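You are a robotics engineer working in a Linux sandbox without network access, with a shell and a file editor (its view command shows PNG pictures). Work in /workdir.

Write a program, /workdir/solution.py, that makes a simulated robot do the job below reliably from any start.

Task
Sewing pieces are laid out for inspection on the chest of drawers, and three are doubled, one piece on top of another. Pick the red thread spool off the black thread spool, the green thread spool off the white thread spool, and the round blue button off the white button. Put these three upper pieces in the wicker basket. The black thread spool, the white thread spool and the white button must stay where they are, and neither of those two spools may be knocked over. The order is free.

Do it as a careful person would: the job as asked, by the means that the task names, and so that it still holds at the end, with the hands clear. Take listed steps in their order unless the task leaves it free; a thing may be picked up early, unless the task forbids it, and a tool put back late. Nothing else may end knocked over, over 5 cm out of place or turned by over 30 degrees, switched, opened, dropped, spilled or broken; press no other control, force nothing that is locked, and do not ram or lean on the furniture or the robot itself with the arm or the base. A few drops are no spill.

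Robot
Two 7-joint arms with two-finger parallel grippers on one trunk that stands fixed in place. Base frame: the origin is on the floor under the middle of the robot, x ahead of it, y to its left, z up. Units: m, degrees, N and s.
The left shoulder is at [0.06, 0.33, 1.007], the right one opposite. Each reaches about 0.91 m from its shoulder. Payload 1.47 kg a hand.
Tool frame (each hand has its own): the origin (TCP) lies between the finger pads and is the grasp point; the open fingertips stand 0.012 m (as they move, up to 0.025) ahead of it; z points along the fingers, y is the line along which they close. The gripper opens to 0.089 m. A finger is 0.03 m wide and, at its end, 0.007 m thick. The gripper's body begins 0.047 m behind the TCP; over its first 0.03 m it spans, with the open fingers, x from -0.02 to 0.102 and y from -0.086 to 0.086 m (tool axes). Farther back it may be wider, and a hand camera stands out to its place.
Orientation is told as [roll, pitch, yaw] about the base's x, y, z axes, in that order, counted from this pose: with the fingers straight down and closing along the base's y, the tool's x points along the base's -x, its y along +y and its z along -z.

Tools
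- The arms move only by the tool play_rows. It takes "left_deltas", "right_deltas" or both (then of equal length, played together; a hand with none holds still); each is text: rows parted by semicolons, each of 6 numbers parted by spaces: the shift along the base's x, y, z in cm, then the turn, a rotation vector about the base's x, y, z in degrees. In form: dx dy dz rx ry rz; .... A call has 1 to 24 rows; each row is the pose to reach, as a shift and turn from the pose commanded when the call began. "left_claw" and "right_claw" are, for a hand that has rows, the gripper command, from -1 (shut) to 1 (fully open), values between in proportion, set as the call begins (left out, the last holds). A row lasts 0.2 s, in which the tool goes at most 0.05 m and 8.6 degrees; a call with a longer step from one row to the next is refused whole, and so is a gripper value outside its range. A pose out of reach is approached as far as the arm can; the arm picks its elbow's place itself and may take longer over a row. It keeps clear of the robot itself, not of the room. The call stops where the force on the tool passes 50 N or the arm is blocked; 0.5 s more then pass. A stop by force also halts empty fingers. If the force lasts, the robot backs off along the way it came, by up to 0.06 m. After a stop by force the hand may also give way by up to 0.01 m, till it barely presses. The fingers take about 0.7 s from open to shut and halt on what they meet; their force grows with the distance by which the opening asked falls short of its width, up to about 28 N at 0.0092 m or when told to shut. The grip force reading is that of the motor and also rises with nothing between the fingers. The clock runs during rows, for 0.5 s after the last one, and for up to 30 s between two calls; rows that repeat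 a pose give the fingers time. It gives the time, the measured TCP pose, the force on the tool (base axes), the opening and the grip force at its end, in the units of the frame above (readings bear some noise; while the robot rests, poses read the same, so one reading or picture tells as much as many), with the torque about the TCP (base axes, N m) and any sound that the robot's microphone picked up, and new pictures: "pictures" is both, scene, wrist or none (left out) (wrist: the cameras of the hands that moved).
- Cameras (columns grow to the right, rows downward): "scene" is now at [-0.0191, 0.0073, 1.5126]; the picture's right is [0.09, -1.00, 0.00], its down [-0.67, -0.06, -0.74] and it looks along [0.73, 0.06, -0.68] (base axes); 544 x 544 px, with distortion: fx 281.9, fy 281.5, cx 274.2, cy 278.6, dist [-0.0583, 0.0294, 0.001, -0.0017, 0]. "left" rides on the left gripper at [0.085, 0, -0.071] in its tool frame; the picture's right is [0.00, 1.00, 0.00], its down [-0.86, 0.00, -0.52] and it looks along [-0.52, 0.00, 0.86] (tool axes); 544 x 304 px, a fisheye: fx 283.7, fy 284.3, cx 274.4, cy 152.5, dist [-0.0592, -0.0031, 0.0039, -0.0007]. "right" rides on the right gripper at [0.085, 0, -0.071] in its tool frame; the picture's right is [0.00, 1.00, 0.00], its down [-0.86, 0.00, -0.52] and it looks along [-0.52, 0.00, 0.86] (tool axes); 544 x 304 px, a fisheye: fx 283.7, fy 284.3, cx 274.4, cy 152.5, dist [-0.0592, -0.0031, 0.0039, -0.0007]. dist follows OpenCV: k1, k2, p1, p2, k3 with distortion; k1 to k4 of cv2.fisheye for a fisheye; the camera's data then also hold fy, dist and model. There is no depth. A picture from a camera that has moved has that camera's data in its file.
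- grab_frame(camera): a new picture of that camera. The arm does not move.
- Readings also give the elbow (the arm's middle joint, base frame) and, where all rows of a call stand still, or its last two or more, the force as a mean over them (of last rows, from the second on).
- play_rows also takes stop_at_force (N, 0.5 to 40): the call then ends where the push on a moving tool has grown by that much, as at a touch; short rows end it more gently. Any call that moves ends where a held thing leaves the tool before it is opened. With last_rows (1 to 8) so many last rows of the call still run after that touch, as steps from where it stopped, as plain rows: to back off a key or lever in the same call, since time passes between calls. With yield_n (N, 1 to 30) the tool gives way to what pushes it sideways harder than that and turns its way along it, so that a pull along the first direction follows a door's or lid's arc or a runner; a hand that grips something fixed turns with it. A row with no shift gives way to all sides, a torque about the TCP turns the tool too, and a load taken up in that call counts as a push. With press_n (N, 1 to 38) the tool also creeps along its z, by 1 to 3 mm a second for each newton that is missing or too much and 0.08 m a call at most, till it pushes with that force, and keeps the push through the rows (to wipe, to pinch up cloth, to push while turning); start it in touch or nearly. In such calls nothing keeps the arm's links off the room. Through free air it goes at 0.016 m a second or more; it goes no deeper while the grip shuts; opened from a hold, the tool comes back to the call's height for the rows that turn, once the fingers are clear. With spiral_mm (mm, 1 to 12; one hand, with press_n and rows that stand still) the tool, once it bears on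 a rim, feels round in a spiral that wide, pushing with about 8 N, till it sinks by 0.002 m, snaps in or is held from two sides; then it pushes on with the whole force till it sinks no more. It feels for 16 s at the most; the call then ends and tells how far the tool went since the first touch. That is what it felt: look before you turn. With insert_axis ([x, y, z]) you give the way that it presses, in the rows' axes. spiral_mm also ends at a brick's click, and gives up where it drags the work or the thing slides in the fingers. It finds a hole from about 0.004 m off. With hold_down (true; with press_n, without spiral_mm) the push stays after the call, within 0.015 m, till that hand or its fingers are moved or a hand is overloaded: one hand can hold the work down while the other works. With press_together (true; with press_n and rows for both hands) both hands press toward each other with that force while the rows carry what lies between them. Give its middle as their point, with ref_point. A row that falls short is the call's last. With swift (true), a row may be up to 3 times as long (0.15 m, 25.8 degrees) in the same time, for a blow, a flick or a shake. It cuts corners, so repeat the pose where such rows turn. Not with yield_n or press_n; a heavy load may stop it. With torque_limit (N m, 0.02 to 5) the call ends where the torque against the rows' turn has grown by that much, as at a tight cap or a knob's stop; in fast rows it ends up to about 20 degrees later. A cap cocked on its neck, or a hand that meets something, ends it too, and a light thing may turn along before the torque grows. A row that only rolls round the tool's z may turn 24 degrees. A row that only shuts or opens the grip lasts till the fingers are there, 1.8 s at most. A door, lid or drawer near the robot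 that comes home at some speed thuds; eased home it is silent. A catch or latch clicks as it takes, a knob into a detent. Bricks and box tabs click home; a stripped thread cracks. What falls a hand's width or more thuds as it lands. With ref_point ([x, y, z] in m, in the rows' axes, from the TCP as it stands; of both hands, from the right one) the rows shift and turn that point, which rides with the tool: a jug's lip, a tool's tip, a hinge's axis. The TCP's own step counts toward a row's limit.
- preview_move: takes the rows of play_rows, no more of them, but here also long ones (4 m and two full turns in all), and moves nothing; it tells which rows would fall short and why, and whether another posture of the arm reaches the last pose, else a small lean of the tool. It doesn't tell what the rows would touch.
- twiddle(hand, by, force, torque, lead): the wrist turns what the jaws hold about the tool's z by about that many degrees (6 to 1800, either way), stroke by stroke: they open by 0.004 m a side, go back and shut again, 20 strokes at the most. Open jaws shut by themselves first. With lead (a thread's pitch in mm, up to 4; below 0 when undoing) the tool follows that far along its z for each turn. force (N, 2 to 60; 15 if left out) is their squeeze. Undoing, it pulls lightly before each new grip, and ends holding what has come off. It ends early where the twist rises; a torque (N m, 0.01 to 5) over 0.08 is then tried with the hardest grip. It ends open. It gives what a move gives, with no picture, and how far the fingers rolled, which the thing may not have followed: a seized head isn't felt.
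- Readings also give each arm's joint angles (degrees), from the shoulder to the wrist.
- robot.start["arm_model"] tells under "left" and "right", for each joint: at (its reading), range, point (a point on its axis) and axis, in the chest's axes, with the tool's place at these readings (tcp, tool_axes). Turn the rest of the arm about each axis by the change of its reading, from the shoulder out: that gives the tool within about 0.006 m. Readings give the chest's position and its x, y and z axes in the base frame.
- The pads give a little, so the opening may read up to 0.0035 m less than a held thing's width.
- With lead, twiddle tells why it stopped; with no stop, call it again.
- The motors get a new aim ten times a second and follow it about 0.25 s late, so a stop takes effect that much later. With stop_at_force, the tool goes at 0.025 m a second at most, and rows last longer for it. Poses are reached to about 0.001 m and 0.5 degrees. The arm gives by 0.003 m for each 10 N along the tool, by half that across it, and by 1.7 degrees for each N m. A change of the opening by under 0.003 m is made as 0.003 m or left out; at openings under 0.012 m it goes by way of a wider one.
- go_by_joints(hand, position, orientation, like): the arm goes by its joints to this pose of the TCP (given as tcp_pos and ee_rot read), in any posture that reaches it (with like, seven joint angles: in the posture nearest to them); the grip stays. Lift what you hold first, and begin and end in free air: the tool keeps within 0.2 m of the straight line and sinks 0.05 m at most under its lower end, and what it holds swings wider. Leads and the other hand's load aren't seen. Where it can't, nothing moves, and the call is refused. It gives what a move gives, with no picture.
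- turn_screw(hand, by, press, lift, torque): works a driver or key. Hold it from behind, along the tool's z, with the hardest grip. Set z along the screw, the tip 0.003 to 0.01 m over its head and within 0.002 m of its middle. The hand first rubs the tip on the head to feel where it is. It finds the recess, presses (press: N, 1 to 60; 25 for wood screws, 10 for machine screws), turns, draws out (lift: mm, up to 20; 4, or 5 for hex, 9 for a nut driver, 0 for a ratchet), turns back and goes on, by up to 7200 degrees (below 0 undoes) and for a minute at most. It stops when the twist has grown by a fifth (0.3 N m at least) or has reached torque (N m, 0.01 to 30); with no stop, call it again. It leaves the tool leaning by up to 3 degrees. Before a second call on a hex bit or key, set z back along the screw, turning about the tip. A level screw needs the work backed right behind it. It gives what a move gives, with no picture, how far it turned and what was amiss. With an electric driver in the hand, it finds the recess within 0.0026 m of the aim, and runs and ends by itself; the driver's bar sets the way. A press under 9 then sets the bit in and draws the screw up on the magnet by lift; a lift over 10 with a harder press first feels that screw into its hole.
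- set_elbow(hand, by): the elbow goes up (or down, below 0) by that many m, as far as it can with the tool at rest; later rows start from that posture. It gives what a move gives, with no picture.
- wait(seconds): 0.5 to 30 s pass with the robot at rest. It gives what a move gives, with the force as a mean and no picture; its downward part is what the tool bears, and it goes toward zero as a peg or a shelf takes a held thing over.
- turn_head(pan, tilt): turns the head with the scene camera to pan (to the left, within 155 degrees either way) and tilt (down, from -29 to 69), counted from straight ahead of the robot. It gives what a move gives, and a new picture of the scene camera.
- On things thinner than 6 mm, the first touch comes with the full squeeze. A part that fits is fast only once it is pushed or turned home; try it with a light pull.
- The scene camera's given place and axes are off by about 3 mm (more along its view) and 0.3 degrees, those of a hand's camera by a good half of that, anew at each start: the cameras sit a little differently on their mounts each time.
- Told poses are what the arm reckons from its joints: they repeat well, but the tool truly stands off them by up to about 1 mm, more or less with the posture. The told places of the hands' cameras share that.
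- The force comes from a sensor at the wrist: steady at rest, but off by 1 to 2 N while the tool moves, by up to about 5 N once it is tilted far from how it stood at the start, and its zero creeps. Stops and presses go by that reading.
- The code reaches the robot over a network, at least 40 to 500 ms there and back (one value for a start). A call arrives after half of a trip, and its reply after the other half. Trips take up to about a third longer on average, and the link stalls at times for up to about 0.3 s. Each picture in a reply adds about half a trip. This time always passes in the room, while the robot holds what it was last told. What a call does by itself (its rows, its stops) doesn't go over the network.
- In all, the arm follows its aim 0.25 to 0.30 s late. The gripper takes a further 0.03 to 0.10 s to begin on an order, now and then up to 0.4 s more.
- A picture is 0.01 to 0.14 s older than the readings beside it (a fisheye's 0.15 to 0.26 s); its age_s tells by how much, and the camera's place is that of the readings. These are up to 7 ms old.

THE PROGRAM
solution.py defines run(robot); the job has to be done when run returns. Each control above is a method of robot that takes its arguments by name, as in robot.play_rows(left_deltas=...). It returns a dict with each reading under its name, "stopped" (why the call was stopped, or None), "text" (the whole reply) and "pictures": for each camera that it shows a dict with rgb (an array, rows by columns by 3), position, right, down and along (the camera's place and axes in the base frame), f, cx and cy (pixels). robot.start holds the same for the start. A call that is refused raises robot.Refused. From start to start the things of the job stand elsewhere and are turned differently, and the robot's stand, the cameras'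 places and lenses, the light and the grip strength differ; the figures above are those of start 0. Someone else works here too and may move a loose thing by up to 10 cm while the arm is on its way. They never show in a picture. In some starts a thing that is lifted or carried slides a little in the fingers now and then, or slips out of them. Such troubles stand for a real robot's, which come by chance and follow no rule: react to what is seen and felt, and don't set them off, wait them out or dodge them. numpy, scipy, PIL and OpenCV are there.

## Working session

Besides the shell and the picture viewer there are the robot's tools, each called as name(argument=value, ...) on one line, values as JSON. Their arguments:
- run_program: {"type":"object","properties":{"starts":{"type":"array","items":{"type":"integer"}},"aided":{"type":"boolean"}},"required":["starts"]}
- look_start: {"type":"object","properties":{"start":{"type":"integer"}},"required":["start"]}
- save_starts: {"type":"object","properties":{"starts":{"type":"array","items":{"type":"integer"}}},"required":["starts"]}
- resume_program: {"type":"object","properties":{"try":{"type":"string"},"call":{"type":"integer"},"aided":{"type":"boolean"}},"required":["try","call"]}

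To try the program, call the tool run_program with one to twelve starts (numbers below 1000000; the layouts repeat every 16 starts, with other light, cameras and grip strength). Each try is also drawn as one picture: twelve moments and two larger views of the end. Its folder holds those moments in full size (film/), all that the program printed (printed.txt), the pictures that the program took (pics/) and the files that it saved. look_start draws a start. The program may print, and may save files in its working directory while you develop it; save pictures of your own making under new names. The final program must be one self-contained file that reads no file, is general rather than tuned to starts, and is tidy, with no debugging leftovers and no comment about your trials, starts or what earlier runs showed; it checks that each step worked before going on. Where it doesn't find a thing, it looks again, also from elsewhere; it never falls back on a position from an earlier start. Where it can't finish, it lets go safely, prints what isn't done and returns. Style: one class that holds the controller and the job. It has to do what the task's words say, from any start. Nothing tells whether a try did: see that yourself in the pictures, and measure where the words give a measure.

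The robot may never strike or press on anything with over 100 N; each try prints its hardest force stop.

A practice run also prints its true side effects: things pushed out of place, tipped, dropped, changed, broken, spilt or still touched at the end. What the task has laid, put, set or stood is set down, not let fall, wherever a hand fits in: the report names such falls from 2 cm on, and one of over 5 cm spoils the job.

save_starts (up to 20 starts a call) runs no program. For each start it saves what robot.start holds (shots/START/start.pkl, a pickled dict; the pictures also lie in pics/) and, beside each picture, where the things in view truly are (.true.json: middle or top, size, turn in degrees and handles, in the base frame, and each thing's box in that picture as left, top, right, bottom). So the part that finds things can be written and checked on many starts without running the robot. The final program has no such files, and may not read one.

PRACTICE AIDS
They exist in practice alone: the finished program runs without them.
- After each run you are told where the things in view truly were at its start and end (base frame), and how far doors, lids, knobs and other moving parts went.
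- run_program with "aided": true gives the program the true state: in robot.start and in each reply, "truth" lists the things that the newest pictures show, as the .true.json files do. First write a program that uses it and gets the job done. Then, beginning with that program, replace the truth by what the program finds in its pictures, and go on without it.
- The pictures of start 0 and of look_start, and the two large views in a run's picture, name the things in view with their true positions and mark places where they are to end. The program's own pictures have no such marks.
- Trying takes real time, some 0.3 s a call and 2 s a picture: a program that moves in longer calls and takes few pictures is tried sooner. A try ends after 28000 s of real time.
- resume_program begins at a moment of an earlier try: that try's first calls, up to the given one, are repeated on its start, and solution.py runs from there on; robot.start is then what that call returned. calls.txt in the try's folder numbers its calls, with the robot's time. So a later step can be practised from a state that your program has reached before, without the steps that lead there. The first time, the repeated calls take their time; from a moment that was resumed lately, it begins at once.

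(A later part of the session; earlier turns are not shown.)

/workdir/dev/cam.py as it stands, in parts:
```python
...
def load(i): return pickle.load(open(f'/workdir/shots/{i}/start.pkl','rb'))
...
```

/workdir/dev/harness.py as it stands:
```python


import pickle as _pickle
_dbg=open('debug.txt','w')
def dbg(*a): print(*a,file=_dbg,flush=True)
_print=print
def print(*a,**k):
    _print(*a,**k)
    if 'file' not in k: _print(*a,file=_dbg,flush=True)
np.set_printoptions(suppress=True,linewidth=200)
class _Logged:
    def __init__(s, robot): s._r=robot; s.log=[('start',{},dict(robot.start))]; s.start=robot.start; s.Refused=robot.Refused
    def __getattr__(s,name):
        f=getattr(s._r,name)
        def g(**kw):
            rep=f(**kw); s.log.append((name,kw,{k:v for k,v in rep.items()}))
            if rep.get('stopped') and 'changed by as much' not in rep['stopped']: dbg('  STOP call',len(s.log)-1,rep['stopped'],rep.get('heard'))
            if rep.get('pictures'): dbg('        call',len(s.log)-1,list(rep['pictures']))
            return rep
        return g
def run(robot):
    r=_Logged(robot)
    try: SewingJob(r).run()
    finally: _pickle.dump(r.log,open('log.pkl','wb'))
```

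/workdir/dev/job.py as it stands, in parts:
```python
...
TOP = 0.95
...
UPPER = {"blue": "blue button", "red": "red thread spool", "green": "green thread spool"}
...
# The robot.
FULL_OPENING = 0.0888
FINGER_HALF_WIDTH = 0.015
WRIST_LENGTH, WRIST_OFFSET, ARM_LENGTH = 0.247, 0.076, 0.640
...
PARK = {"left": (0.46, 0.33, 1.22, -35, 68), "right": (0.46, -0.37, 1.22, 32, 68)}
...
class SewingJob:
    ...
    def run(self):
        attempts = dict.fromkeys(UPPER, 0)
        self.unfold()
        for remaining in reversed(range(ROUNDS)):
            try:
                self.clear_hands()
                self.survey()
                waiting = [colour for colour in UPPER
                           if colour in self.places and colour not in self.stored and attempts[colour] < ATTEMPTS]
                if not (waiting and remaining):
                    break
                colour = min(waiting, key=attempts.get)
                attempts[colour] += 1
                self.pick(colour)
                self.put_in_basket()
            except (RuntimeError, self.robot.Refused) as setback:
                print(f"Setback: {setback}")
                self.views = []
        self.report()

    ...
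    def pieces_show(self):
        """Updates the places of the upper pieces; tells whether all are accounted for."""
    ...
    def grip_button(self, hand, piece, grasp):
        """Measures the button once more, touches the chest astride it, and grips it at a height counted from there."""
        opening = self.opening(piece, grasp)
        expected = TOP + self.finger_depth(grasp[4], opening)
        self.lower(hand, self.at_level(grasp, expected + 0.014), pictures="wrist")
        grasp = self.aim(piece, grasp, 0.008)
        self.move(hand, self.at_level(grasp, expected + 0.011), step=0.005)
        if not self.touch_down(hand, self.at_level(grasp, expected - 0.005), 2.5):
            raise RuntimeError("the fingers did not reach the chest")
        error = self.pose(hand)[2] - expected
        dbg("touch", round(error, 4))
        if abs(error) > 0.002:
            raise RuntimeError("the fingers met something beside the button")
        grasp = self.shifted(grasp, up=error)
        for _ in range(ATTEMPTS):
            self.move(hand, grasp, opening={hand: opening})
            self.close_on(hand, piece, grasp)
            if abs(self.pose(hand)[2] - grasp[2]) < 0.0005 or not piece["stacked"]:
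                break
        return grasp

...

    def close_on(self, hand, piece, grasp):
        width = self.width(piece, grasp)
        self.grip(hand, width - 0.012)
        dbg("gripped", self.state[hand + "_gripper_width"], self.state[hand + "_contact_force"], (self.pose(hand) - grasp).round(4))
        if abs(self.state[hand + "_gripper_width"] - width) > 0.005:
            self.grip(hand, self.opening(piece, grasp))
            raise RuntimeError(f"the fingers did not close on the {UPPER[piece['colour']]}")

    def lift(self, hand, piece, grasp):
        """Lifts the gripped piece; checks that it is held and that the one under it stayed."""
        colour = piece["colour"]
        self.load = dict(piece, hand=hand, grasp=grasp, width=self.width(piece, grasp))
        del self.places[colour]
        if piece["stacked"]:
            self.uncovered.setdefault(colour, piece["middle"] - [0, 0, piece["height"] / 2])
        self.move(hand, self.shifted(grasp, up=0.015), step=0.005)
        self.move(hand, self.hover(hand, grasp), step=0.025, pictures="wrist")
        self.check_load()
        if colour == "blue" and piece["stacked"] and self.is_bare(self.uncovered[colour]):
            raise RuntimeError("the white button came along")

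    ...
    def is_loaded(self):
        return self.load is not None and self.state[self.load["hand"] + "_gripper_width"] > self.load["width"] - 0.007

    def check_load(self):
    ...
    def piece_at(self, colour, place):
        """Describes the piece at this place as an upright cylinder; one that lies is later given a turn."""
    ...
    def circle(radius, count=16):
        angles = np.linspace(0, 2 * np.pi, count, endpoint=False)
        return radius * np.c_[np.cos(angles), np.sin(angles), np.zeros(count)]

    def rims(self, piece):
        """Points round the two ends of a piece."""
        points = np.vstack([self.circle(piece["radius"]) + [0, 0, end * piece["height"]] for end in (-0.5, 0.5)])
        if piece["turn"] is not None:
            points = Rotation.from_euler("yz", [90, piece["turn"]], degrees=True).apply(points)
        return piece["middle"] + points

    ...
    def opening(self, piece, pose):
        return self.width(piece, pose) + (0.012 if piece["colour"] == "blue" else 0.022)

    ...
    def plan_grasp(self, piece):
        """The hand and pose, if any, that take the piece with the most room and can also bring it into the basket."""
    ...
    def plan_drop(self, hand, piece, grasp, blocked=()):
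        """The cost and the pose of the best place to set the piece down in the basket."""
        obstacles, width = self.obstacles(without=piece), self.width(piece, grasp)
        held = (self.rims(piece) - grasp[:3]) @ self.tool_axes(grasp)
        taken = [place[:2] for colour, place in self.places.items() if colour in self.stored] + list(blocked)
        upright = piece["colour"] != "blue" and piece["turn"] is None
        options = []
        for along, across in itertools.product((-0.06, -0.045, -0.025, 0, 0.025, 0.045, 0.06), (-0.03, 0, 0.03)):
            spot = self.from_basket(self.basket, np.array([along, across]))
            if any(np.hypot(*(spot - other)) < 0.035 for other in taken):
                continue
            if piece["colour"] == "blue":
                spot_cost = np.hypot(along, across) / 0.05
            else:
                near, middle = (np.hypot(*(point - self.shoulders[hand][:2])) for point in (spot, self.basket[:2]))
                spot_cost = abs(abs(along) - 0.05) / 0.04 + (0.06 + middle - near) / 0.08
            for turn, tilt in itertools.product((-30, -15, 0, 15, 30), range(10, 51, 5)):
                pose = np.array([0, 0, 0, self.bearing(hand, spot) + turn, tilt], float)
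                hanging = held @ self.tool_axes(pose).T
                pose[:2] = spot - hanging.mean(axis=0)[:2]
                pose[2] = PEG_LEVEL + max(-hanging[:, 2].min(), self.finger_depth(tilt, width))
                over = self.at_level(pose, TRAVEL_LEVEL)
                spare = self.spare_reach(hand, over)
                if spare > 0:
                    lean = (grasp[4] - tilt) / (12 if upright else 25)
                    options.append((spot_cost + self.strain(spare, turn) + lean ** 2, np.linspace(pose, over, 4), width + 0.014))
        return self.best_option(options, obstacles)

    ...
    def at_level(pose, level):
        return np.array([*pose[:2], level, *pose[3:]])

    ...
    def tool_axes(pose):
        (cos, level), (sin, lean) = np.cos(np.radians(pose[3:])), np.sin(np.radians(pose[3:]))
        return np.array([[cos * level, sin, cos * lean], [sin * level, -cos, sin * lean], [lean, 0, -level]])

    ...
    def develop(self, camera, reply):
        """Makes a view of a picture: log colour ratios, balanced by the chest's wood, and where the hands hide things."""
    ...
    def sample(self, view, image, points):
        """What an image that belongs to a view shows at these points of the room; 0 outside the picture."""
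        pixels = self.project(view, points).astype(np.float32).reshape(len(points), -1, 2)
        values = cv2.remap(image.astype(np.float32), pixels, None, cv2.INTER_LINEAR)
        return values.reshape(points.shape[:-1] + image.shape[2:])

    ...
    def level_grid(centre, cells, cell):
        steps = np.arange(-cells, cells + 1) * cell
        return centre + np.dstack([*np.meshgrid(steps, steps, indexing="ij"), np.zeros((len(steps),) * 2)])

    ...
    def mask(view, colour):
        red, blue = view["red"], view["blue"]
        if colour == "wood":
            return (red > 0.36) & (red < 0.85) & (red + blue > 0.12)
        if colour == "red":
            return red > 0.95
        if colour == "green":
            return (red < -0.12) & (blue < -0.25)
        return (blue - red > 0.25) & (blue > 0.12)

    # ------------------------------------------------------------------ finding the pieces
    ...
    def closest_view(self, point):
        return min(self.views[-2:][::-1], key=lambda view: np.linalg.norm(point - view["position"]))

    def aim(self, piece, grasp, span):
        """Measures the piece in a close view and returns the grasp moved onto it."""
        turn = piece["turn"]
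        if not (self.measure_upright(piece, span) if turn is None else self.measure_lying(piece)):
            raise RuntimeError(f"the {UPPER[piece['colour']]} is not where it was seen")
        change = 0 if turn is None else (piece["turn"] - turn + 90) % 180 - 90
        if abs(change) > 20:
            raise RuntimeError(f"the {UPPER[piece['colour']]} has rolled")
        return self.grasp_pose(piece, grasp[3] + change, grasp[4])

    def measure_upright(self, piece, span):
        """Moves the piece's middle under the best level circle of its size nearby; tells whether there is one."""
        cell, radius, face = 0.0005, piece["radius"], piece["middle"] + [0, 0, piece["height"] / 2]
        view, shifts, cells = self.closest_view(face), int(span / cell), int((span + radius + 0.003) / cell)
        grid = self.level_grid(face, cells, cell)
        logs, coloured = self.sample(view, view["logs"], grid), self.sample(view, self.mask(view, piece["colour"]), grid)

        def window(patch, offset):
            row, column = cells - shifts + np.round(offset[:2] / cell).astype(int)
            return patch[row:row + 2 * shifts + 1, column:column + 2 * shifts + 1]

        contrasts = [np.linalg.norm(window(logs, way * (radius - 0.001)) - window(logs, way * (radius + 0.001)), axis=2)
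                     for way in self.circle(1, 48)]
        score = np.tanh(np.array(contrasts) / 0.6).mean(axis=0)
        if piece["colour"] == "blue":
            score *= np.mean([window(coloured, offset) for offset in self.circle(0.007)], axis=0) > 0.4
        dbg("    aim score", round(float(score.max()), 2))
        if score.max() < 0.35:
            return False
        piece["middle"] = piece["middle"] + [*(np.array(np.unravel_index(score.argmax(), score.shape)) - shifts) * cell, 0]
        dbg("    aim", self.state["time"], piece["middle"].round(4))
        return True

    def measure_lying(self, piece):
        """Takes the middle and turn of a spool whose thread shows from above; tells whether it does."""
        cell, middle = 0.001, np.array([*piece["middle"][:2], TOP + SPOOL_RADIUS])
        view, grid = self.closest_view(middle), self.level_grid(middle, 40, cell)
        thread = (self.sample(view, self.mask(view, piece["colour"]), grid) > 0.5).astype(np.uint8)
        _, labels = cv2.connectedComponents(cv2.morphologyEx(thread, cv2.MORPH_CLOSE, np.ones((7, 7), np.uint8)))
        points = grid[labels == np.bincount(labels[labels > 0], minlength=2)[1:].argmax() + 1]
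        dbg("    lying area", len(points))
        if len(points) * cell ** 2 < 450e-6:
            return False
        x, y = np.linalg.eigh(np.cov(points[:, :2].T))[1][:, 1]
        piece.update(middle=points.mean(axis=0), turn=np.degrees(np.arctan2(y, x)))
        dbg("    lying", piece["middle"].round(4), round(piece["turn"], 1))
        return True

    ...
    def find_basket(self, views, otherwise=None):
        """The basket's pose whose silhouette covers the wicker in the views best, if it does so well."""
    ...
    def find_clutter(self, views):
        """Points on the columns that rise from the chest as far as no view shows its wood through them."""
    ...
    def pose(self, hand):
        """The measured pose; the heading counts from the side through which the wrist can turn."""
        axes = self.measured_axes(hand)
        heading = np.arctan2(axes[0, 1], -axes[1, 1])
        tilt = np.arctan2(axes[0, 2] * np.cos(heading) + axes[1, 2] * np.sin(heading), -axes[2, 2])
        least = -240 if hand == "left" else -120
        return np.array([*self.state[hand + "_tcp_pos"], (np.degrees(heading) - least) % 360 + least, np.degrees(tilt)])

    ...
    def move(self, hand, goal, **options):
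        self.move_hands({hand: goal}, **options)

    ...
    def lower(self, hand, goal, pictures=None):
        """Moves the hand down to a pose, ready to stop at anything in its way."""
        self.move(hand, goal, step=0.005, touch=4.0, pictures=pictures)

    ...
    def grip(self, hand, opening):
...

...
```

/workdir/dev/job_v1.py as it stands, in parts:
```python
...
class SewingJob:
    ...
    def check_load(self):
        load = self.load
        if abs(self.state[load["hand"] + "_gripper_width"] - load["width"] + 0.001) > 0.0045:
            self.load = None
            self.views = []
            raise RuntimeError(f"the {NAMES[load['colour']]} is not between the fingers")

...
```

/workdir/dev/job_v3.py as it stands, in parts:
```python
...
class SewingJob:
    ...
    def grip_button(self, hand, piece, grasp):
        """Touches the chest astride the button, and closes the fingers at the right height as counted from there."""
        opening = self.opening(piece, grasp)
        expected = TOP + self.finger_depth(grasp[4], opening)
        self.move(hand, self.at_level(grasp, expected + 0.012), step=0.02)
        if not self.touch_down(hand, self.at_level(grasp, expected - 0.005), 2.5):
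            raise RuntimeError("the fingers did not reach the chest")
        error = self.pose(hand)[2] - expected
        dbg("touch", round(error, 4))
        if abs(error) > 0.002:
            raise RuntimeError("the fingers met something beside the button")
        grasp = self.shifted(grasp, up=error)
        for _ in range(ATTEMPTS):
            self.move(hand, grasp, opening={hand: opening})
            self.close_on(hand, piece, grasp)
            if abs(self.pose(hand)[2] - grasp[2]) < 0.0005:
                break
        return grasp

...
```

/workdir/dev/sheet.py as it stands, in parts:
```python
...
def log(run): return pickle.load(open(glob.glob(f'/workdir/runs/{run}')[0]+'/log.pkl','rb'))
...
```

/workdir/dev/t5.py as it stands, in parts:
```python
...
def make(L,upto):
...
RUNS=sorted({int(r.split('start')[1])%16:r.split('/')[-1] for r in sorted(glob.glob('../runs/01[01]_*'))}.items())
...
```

View /workdir/dev/sheet.png

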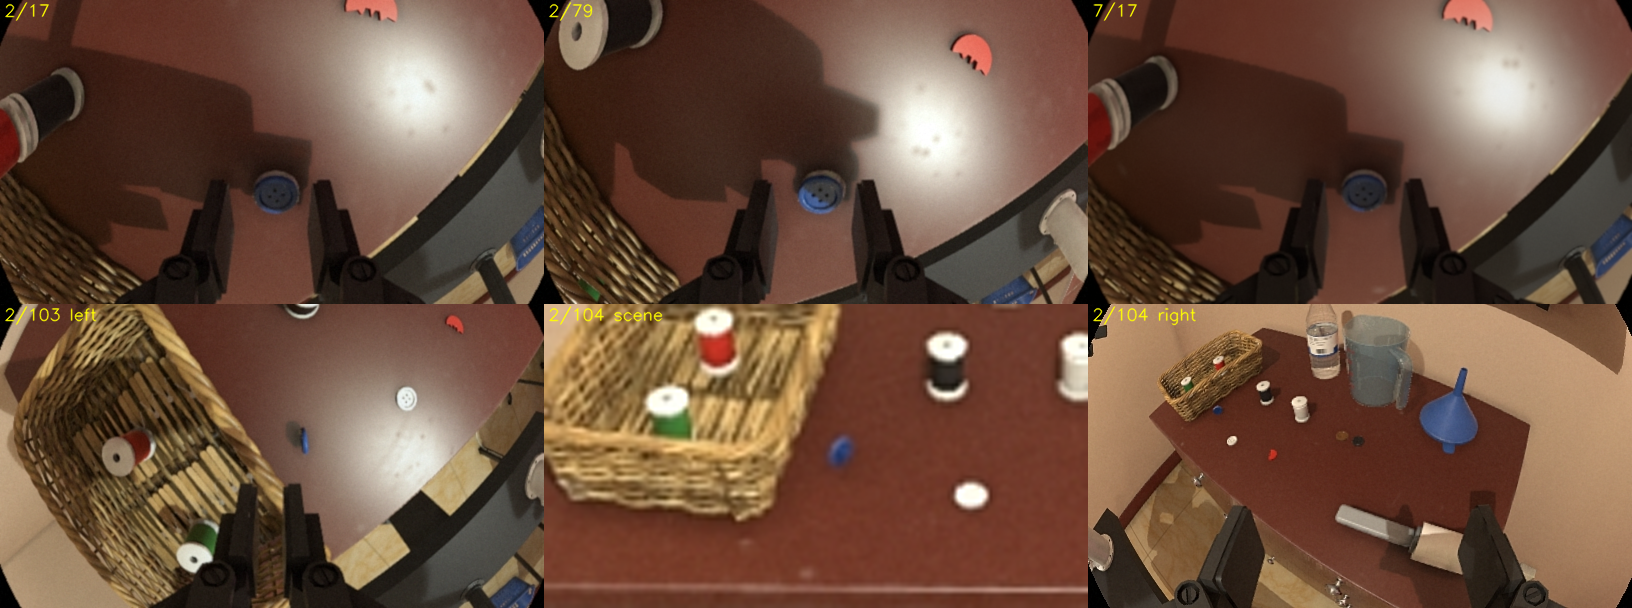

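```bash
cd /workdir/dev && cat > t7.py <<'E'
from t5 import *
import re
for run in sys.argv[1:]:
  for d in sorted(glob.glob(f'../runs/{run}_*')):
    name=d.split('/')[-1]; L=log(name); j=make(L,3); out=[]
    for i,(n,k,r) in enumerate(L):
        if i<4 or 'left' not in r.get('pictures',{}) or r['left_grasp_force']>5: continue
        T=r.get('truth',[]); T=T['things'] if isinstance(T,dict) else T
        b=[np.array(t['centre']) for t in T if t['name']=='button' and abs(t['centre'][2]-0.955)<0.0015 and np.hypot(*(np.array(t['centre'])-r['left_tcp_pos'])[:2])<0.03]
        if not b: continue
        j.state=r; v=j.develop('left',r); pts=b[0]+[0,0,0.002]+j.circle(0.005)
        f=lambda im:np.median(j.sample(v,im,pts),axis=0)
        out.append(f"{'lo' if r['left_tcp_pos'][2]<1.05 else 'hi'} r{f(v['red']):.2f} b{f(v['blue']):.2f} g{f(v['rgb'])[1]:.0f}")
    print(name,' | '.join(out))
E
python3 t7.py 026 025 011
```

```text
026_start0 hi r-0.39 b0.44 g107 | lo r0.00 b0.10 g51 | hi r-0.45 b0.47 g97 | lo r0.01 b0.11 g51 | hi r-0.36 b0.42 g101 | lo r-0.17 b0.33 g91
026_start2 hi r-0.31 b0.42 g90 | lo r0.06 b0.09 g39 | hi r-0.43 b0.48 g94 | lo r0.10 b0.07 g42 | hi r-0.11 b0.22 g139 | lo r-0.14 b0.31 g87 | hi r-0.27 b0.40 g104 | lo r0.00 b0.15 g61 | hi r-0.23 b0.35 g106 | lo r0.02 b0.11 g51
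026_start7 hi r-0.27 b0.39 g96 | lo r0.06 b0.10 g35 | hi r-0.37 b0.46 g93 | lo r0.08 b0.11 g37 | hi r-0.08 b0.19 g151 | lo r-0.17 b0.31 g80 | hi r-0.25 b0.37 g105 | lo r-0.21 b0.38 g67
025_start32 hi r-0.39 b0.44 g103
025_start34 hi r-0.19 b0.34 g113
025_start39 hi r-0.20 b0.33 g116
025_start40 hi r-0.26 b0.36 g105
011_start16 hi r-0.47 b0.47 g97
011_start17 hi r-0.32 b0.41 g83
011_start18 hi r-0.23 b0.35 g103
011_start19 hi r-0.42 b0.44 g90
011_start20 hi r-0.35 b0.45 g84
011_start21 hi r-0.21 b0.34 g117
011_start22 hi r-0.53 b0.50 g76
011_start23 hi r-0.20 b0.31 g109
011_start24 hi r-0.23 b0.35 g107
011_start25 hi r-0.40 b0.46 g103
011_start26 hi r-0.40 b0.45 g86
011_start27 hi r-0.36 b0.41 g99
```

```bash
cd /workdir/dev && cat > t8.py <<'E'
from t5 import *
rows=[]
for run in sys.argv[1:]:
  for d in sorted(glob.glob(f'../runs/{run}_*')):
    name=d.split('/')[-1]; L=log(name); j=make(L,3)
    T=L[0][2]['truth']; T=T['things'] if isinstance(T,dict) else T
    w=[np.array(t['centre']) for t in T if t['name']=='button' and abs(t['centre'][2]-0.955)<0.0015][0]
    for i,(n,k,r) in enumerate(L):
        if i<4 or 'left' not in r.get('pictures',{}): continue
        T=r.get('truth',[]); T=T['things'] if isinstance(T,dict) else T
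        if any(t['name']=='button' and abs(t['centre'][2]-0.955)<0.0015 for t in T): continue
        b=[np.array(t['centre']) for t in T if t['name']=='button' and np.hypot(*(np.array(t['centre'])-w)[:2])<0.005 and t['centre'][2]<0.954]
        if not b or np.hypot(*(w-r['left_tcp_pos'])[:2])>0.14: continue
        j.state=r; v=j.develop('left',r); pts=b[0]+[0,0,0.002]+j.circle(0.005)
        f=lambda im:np.median(j.sample(v,im,pts),axis=0)
        if f(v['hidden'])>0 or f(v['rgb'])[1]<60: continue
        rows.append((f(v['red']),f(v['blue']),f(v['rgb'])[1]))
R_=np.array(rows); print(len(R_)); print(np.percentile(R_,[0,5,50,95,100],axis=0).round(2)); print(np.percentile(R_[:,1]-R_[:,0],[0,5,50,95,100]).round(2))
E
python3 t8.py 026 025 011 010
```

```text
62
[[  0.02  -0.14 188.91]
 [  0.03  -0.13 207.17]
 [  0.06  -0.09 236.5 ]
 [  0.08  -0.03 254.61]
 [  0.12  -0.02 254.98]]
[-0.23 -0.21 -0.15 -0.08 -0.05]
```

```bash
cd /workdir/dev && python3 - <<'E'
s=open('job.py').read()
def rep(a,b,n=1):
    global s
    assert s.count(a)==n,(s.count(a),a)
    s=s.replace(a,b)
def between(a,b,new):
    global s
    i=s.index(a); j=s.index(b,i); s=s[:i]+new+s[j:]
rep('''        self.lower(hand, self.at_level(grasp, expected + 0.014), pictures="wrist")
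        grasp = self.aim(piece, grasp, 0.008)
        self.move(hand, self.at_level(grasp, expected + 0.011), step=0.005)
''','''        self.lower(hand, self.at_level(grasp, expected + 0.012), pictures="wrist")
        if not self.measure_standing(dict(piece), 0.008):
            raise RuntimeError("the blue button is no longer there")
''')
rep('''"""Measures the button once more, touches the chest astride it, and grips it at a height counted from there."""''',
'''"""Touches the chest astride the button, and closes the fingers at the right height as counted from there."""''')
rep('''                colour = min(waiting, key=attempts.get)
''','''                colour = min(waiting, key=lambda colour: attempts[colour] // 2)
''')
between('''    def close_on(self''','''    def lift(self''','''    def close_on(self, hand, piece, grasp):
        """Shuts the fingers and checks the width of what they hold; a button may be caught by its faces."""
        width = self.width(piece, grasp)
        self.grip(hand, 0.0)
        dbg("gripped", self.state[hand + "_gripper_width"], self.state[hand + "_contact_force"], (self.pose(hand) - grasp).round(4))
        least = EMPTY if piece["colour"] == "blue" else width - 0.005
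        if not least < self.state[hand + "_gripper_width"] < width + 0.005:
            self.grip(hand, self.opening(piece, grasp))
            raise RuntimeError(f"the fingers did not close on the {UPPER[piece['colour']]}")

''')
rep('''FULL_OPENING = 0.0888
''','''FULL_OPENING, EMPTY = 0.0888, 0.0015
''')
rep('''grasp=grasp, width=self.width(piece, grasp))''','''grasp=grasp, width=self.state[hand + "_gripper_width"])''')
rep('''        return self.load is not None and self.state[self.load["hand"] + "_gripper_width"] > self.load["width"] - 0.007
''','''        load = self.load
        return load is not None and self.state[load["hand"] + "_gripper_width"] > max(load["width"] - 0.007, EMPTY)
''')
rep('''        if not (self.measure_upright(piece, span) if turn is None else self.measure_lying(piece)):''',
    '''        if not (self.measure_standing(piece, span) if turn is None else self.measure_lying(piece)):''')
rep('''    def measure_upright(self, piece, span):''','''    def measure_standing(self, piece, span):
        """Measures an upright spool or the button, which may have come to stand on its edge; tells whether it is there."""
        if self.measure_upright(piece, span):
            return True
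        points = self.patch(piece, "bluish") if piece["colour"] == "blue" and not piece["stacked"] else []
        dbg("    on edge area", len(points))
        if not 50 < len(points) < 450:
            return False
        piece["middle"] = self.at_level(points.mean(axis=0), piece["middle"][2])
        dbg("    on edge", piece["middle"].round(4))
        return True

    def measure_upright(self, piece, span):''')
rep('''self.sample(view, self.mask(view, piece["colour"]), grid)

        def window''','''self.sample(view, self.mask(view, "bluish"), grid)

        def window''')
rep('''logs, coloured = ''','''logs, bluish = ''')
rep('''window(coloured, offset)''','''window(bluish, offset)''')
rep('''        return (blue - red > 0.25) & (blue > 0.12)
''','''        if colour == "bluish":  # what is left of blue in a shadow
            return (blue > 0.025) & ~view["hidden"]
        return (blue - red > 0.25) & (blue > 0.12)
''')
between('''    def measure_lying(self''','''        x, y = np.linalg.eigh''','''    def patch(self, piece, colour):
        """The largest patch of a colour near the piece, as points 1 mm apart at the level of its axis if it lies."""
        middle = self.at_level(piece["middle"], TOP + piece["radius"])
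        view, grid = self.closest_view(middle), self.level_grid(middle, 40, 0.001)
        coloured = (self.sample(view, self.mask(view, colour), grid) > 0.5).astype(np.uint8)
        _, labels = cv2.connectedComponents(cv2.morphologyEx(coloured, cv2.MORPH_CLOSE, np.ones((7, 7), np.uint8)))
        return grid[labels == np.bincount(labels[labels > 0], minlength=2)[1:].argmax() + 1]

    def measure_lying(self, piece):
        """Takes the middle and turn of a spool whose thread shows from above; tells whether it does."""
        points = self.patch(piece, piece["colour"])
        dbg("    lying area", len(points))
        if len(points) < 450:
            return False
''')
open('job.py','w').write(s)
E
cat > t9.py <<'E'
from t5 import *
def one(run):
    L=log(run); j=make(L,3); j.basket=j.find_basket(j.views); j.clutter=j.find_clutter(j.views); j.pieces_show(); out=run+' '
    B,P0,C=j.basket.copy(),dict(j.places),j.clutter; rng=np.random.default_rng(0)
    for order in (('blue','red','green'),('red','green','blue')):
      res={c:[] for c in order}
      for trial in range(3):
        j.places=dict(P0); j.stored=set(); j.uncovered={}
        for c in order:
            j.basket=B+rng.normal(0,[0.003,0.003,1.5])
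            p=j.piece_at(c,j.places[c]); h,g=j.plan_grasp(p)
            if g is None: res[c].append('NONE'); continue
            d=j.plan_drop(h,p,g); del j.places[c]; j.uncovered[c]=p['middle']-[0,0,p['height']/2]
            res[c].append(f"{h[0]}{d[0]:.0f}")
            spot=d[1][:2]+(((j.rims(p)-g[:3])@j.tool_axes(g))@j.tool_axes(d[1]).T).mean(0)[:2]
            j.places[c]=np.array([*(spot+rng.normal(0,0.006,2)),0.968 if c=='blue' else 0.986]); j.stored.add(c)
      out+=' || '+' '.join(f"{c[0]}:{','.join(v)}" for c,v in res.items())
    return out
if __name__=='__main__':
    with Pool(2) as P:
        for o in P.map(one,[r for _,r in RUNS]): print(o)
E
OMP_NUM_THREADS=1 timeout 550 python3 t9.py
```

```text
011_start16  || b:l0,l0,l0 r:l3,l3,l3 g:l4,l6,l5 || r:l2,l2,l2 g:l6,l5,l10 b:l7,l15,l10
011_start17  || b:l5,l5,l5 r:l3,l3,l4 g:l12,l10,l10 || r:l2,l3,l3 g:l4,l9,l4 b:l14,l16,NONE
011_start18  || b:l10,l10,l10 r:l6,l6,l5 g:l6,l6,l6 || r:l6,l4,l6 g:l6,l6,l6 b:NONE,l16,l10
011_start19  || b:l9,l9,l9 r:l6,l7,l8 g:l8,l9,l9 || r:l6,l6,l6 g:l9,l9,l9 b:l12,NONE,NONE
011_start20  || b:l0,l0,l0 r:l2,l3,l3 g:l7,r6,r6 || r:l2,l2,l2 g:r6,r5,r6 b:l6,l14,l13
011_start21  || b:l8,l8,l8 r:l6,l7,l6 g:l6,r16,l7 || r:l6,l6,l6 g:l6,l7,l7 b:l13,l10,l19
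011_start22  || b:l9,l9,l9 r:l6,l6,l6 g:l9,l8,l8 || r:l6,l6,l6 g:l8,l8,l8 b:l12,l13,l11
011_start23  || b:l9,l9,l9 r:l5,l6,l6 g:l7,l6,l6 || r:l5,l4,l5 g:l6,l6,l6 b:l14,l12,l9
011_start24  || b:l8,l8,l8 r:l5,l5,l5 g:l6,l6,l7 || r:l5,l5,l5 g:r4,l7,r4 b:l11,l14,r16
011_start25  || b:l2,l2,l2 r:l3,l3,l3 g:l6,l6,l6 || r:l3,l3,l3 g:l5,l6,l5 b:l15,l13,NONE
011_start26  || b:l3,l3,l3 r:l4,l4,l4 g:l7,l7,l7 || r:l4,l3,l3 g:l6,l6,l6 b:l13,l15,l10
011_start27  || b:l0,l0,l0 r:l2,l2,l2 g:l8,l8,l8 || r:l2,l2,l2 g:l6,l8,l6 b:l11,l12,l12
010_start12  || b:l6,l7,l7 r:l6,l6,l6 g:l7,l7,l7 || r:l5,l5,l5 g:l6,l7,l6 b:l12,l15,l11
010_start13  || b:l8,l9,l9 r:l5,l5,l4 g:l6,l6,l6 || r:l5,l4,l4 g:l7,l6,l6 b:l8,l8,l8
010_start14  || b:l9,l9,l9 r:l6,l7,l7 g:l11,l11,l10 || r:l7,l7,l7 g:l11,l8,l8 b:NONE,l12,l11
010_start15  || b:l2,l1,l2 r:l2,l2,l2 g:l5,l6,l5 || r:l2,l2,l2 g:l5,l4,l8 b:l9,NONE,l12
```

```bash
cd /workdir/dev && python3 - <<'E'
s=open('job.py').read()
a='''itertools.product((-30, -15, 0, 15, 30), range(10, 51, 5))'''
b='''itertools.product((-70, -50, -30, -15, 0, 15, 30, 50, 70), (10, 15, 20, 25, 30, 35, 42, 50))'''
assert a in s; s=s.replace(a,b); open('job.py','w').write(s)
E
sed -i "s/for order in (('blue','red','green'),('red','green','blue'))/for order in (('red','green','blue'),)/; s/range(3)/range(5)/" t9.py; time OMP_NUM_THREADS=1 timeout 550 python3 t9.py
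```

```text
011_start16  || r:l2,l2,l2,l2,l2 g:l6,l8,l8,l6,l5 b:l11,l12,l6,l7,l14
011_start17  || r:l3,l3,l3,l2,l3 g:l9,l8,l8,l4,l9 b:l15,l12,l13,l14,l16
011_start18  || r:r7,l5,r7,l6,l6 g:l6,l6,l6,l6,l7 b:l10,l9,l12,l12,l13
011_start19  || r:l6,l6,l6,l6,l6 g:l9,l8,l8,l9,l9 b:l12,l13,l13,l12,NONE
011_start20  || r:l2,l2,l2,l2,l2 g:r7,r10,r10,r6,r5 b:l10,l13,l6,l6,l14
011_start21  || r:l5,l5,l5,l6,l6 g:l6,l7,l7,l6,l7 b:l11,l15,l18,l14,l12
011_start22  || r:l6,l6,l6,l6,l6 g:l7,l8,l8,l7,l8 b:l11,l11,l13,l10,l13
011_start23  || r:l5,l5,l5,l5,l4 g:l6,l6,l6,l6,l6 b:l11,l10,l14,l12,l12
011_start24  || r:l5,l5,l5,l4,l4 g:l7,l6,l7,r4,l7 b:l9,l8,l12,l11,l13
011_start25  || r:l3,l3,l3,l3,l3 g:l6,l6,l6,l5,l6 b:l9,l13,l15,l8,l10
011_start26  || r:l3,l4,l4,l4,l3 g:l6,l7,l6,l6,l6 b:l14,l13,l16,l13,l14
011_start27  || r:l2,l2,l2,l2,l2 g:l7,l6,l6,l6,l7 b:l14,l10,l13,l11,l12
010_start12  || r:l6,l6,l6,l5,l5 g:l6,l6,l6,l6,l7 b:l9,l11,l16,l11,l12
010_start13  || r:l4,l4,l4,l5,l4 g:l6,l6,l7,l6,l6 b:l11,l11,l13,l10,l8
010_start14  || r:l6,l7,l7,l7,l7 g:l10,l8,l9,l11,l8 b:NONE,l15,l13,l15,l12
010_start15  || r:l2,l2,l2,l2,l2 g:l3,l4,l5,l5,l4 b:l14,l11,l7,l9,l16
real	2m51.722s
user	5m23.429s
sys	0m1.137s
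```

```bash
cd /workdir/dev && cat > mkresume.py <<'E'
import sys,re
from t5 import *
run,cols=sys.argv[1],sys.argv[2].split(',')
L=log(run); j=make(L,3); j.basket=j.find_basket(j.views); j.clutter=j.find_clutter(j.views); j.pieces_show()
unc={c:(lambda p:(p['middle']-[0,0,p['height']/2]).round(4).tolist())(j.piece_at(c,j.places[c])) for c in cols}
st=L[0][2]
s=open('job.py').read()+open('harness.py').read()+f'''
class _Resumed(SewingJob):
    def unfold(s): pass
def run(robot):
    r=_Logged(robot); r.start=dict(robot.start,arm_model={{h:{{'point':[p]}} for h,p in {({h:list(map(float,st['arm_model'][h]['point'][0])) for h in PARK})!r}.items()}})
    r.start['chest position']={list(map(float,st['chest position']))!r}
    j=_Resumed(r); j.uncovered={{c:np.array(p) for c,p in {unc!r}.items()}}; j.cast={({k:tuple(map(float,v)) for k,v in j.cast.items()})!r}
    try: j.run()
    finally: _pickle.dump(r.log,open('log.pkl','wb'))
'''
open('/workdir/solution.py','w').write(s)
E
python3 mkresume.py 026_start2 blue,red,green && python3 -m py_compile ../solution.py && tail -3 ../runs/026_start2/calls.txt
```

```text
102 298.2 s play_rows
103 300.4 s play_rows
104 303.6 s play_rows
```

resume_program(try="026_start2", call=104, aided=true)

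```text
start 2: the program ran to its end; ended at 348 s after 15 calls; force stops 0; side effects: none; picture: runs/027_start2/film.png
truly, at the start (base frame, m): button middle [0.57, -0.013, 0.955], turned 180.0 degrees; peg basket middle [0.657, 0.157, 0.99], turned 169.0 degrees; thread spool middle [0.69, 0.007, 1.014], turned 180.0 degrees; thread spool middle [0.69, -0.093, 1.014], turned 180.0 degrees; thread spool middle [0.69, 0.007, 0.971], turned 180.0 degrees; thread spool middle [0.69, -0.093, 0.971], turned 180.0 degrees; broken half button middle [0.592, -0.106, 0.952], turned -150.0 degrees; sprung jaw of the clothes peg middle [0.615, 0.118, 0.963], turned to -0.0 degrees (shut 0.0, open 16.0); sprung jaw of the clothes peg middle [0.614, 0.135, 0.963], turned to -0.0 degrees (shut 0.0, open 16.0); clothes peg middle [0.61, 0.125, 0.963], turned -11.0 degrees; clothes peg middle [0.61, 0.143, 0.963], turned -8.0 degrees
truly, at the end (base frame, m): button middle [0.653, 0.182, 0.97], turned 12.0 degrees; peg basket middle [0.665, 0.183, 0.99], turned 172.0 degrees; thread spool middle [0.696, 0.179, 0.989], turned -167.0 degrees; thread spool middle [0.604, 0.196, 0.989], turned -168.0 degrees; thread spool middle [0.69, 0.007, 0.971], turned 180.0 degrees; thread spool middle [0.69, -0.093, 0.971], turned 180.0 degrees; button middle [0.572, -0.011, 0.952], turned -180.0 degrees; lint roller middle [0.577, -0.379, 0.976], turned -80.0 degrees; roll of the lint roller middle [0.586, -0.432, 0.976], turned to -0.0 degrees (shut 0.0, open 360.0); sprung jaw of the clothes peg middle [0.624, 0.253, 0.963], turned to -0.0 degrees (shut 0.0, open 16.0); sprung jaw of the clothes peg middle [0.617, 0.236, 0.963], turned to -0.0 degrees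 (shut 0.0, open 16.0); clothes peg middle [0.629, 0.245, 0.963], turned 171.0 degrees; clothes peg middle [0.622, 0.229, 0.963], turned 173.0 degrees; clothes peg middle [0.624, 0.218, 0.963], turned -9.0 degrees; sprung jaw of the clothes peg middle [0.629, 0.21, 0.963], turned to -0.0 degrees (shut 0.0, open 16.0); clothes peg middle [0.622, 0.201, 0.963], turned -6.0 degrees
truly, parts that move: sprung jaw of the clothes peg turns from 0 (shut) to 16 (open) degrees: -0 at the start, -0 to -0 on the way, -0 at the end; sprung jaw of the clothes peg turns from 0 (shut) to 16 (open) degrees: -0 at the start, -0 to -0 on the way, -0 at the end; roll of the lint roller turns from 0 (shut) to 360 (open) degrees: -0 at the start, -0 to -0 on the way, -0 at the end; sprung jaw of the clothes peg turns from 0 (shut) to 16 (open) degrees: -0 at the start, -0 to -0 on the way, -0 at the end; sprung jaw of the clothes peg turns from 0 (shut) to 16 (open) degrees: -0 at the start, -0 to -0 on the way, -0 at the end; sprung jaw of the clothes peg turns from 0 (shut) to 16 (open) degrees: -0 at the start, -0 to -0 on the way, -0 at the end; sprung jaw of the clothes peg turns from 0 (shut) to 16 (open) degrees: -0 at the start, -0 to -0 on the way, -0 at the end; sprung jaw of the clothes peg turns from 0 (shut) to 16 (open) degrees: -0 at the start, -0 to -0 on the way, -0 at the end
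Done: all three upper pieces are in the basket.
```

```bash
cd /workdir/dev && grep -v "    basket\|        call" ../runs/027_start2/debug.txt | sed 's/array(//g; s/  */ /g' | cut -c1-170; (cat job.py harness.py force_drop.py; echo "TARGETS,SEED,SHARE=[1,2,2],1,0.6") > ../solution.py; cat > endstate.py <<'E'
"""Judges runs from the truth in their logs (aided) and prints one line each."""
import sys,glob,numpy as np
from sheet import log
for p in sys.argv[1:]:
  for d in sorted(glob.glob(f'../runs/{p}_*'),key=lambda s:int(s.split('start')[1])):
    print(d.split('/')[-1],'|',' / '.join(l.strip()[:70] for l in open(d+'/printed.txt') if l.strip()))
E
```

```text
survey 305.4 [ 0.667 0.184 171.5 ] {'red': [0.6924, 0.1772, 0.986 ]), 'blue': [0.6026, 0.0799, 0.9634]), 'green': [0.6058, 0.1944, 0.986 ])} {'red', 'green'}
 left 45.78 [ 0.602 0.079 0.979 65.249 30. ]
 right inf [ 0.603 0.081 0.979 77.082 25. ]
pick blue left [ 0.602 0.079 0.979 65.249 30. ] False None
 aim score 0.37
 aim 311.2 [0.6031 0.0789 0.9518]
 aim score 0.56
 aim 318.7 [0.6081 0.0814 0.9518]
touch 0.0008
gripped 0.022 [-0.2, -0.3, 1.0] [-0.0005 -0. 0.0007 0.3017 0.3001]
drop [ 0.65 0.185 1. -13.769 10. ] [ 0.667 0.184 171.5 ]
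set down -0.0019
survey 347.3 [ 0.667 0.184 171.512] {'red': [0.6922, 0.1775, 0.986 ]), 'blue': [0.6542, 0.1839, 0.968 ]), 'green': [0.606 , 0.1943, 0.986 ])} {'red', 'blue', 'green'}
Done: all three upper pieces are in the basket.
```

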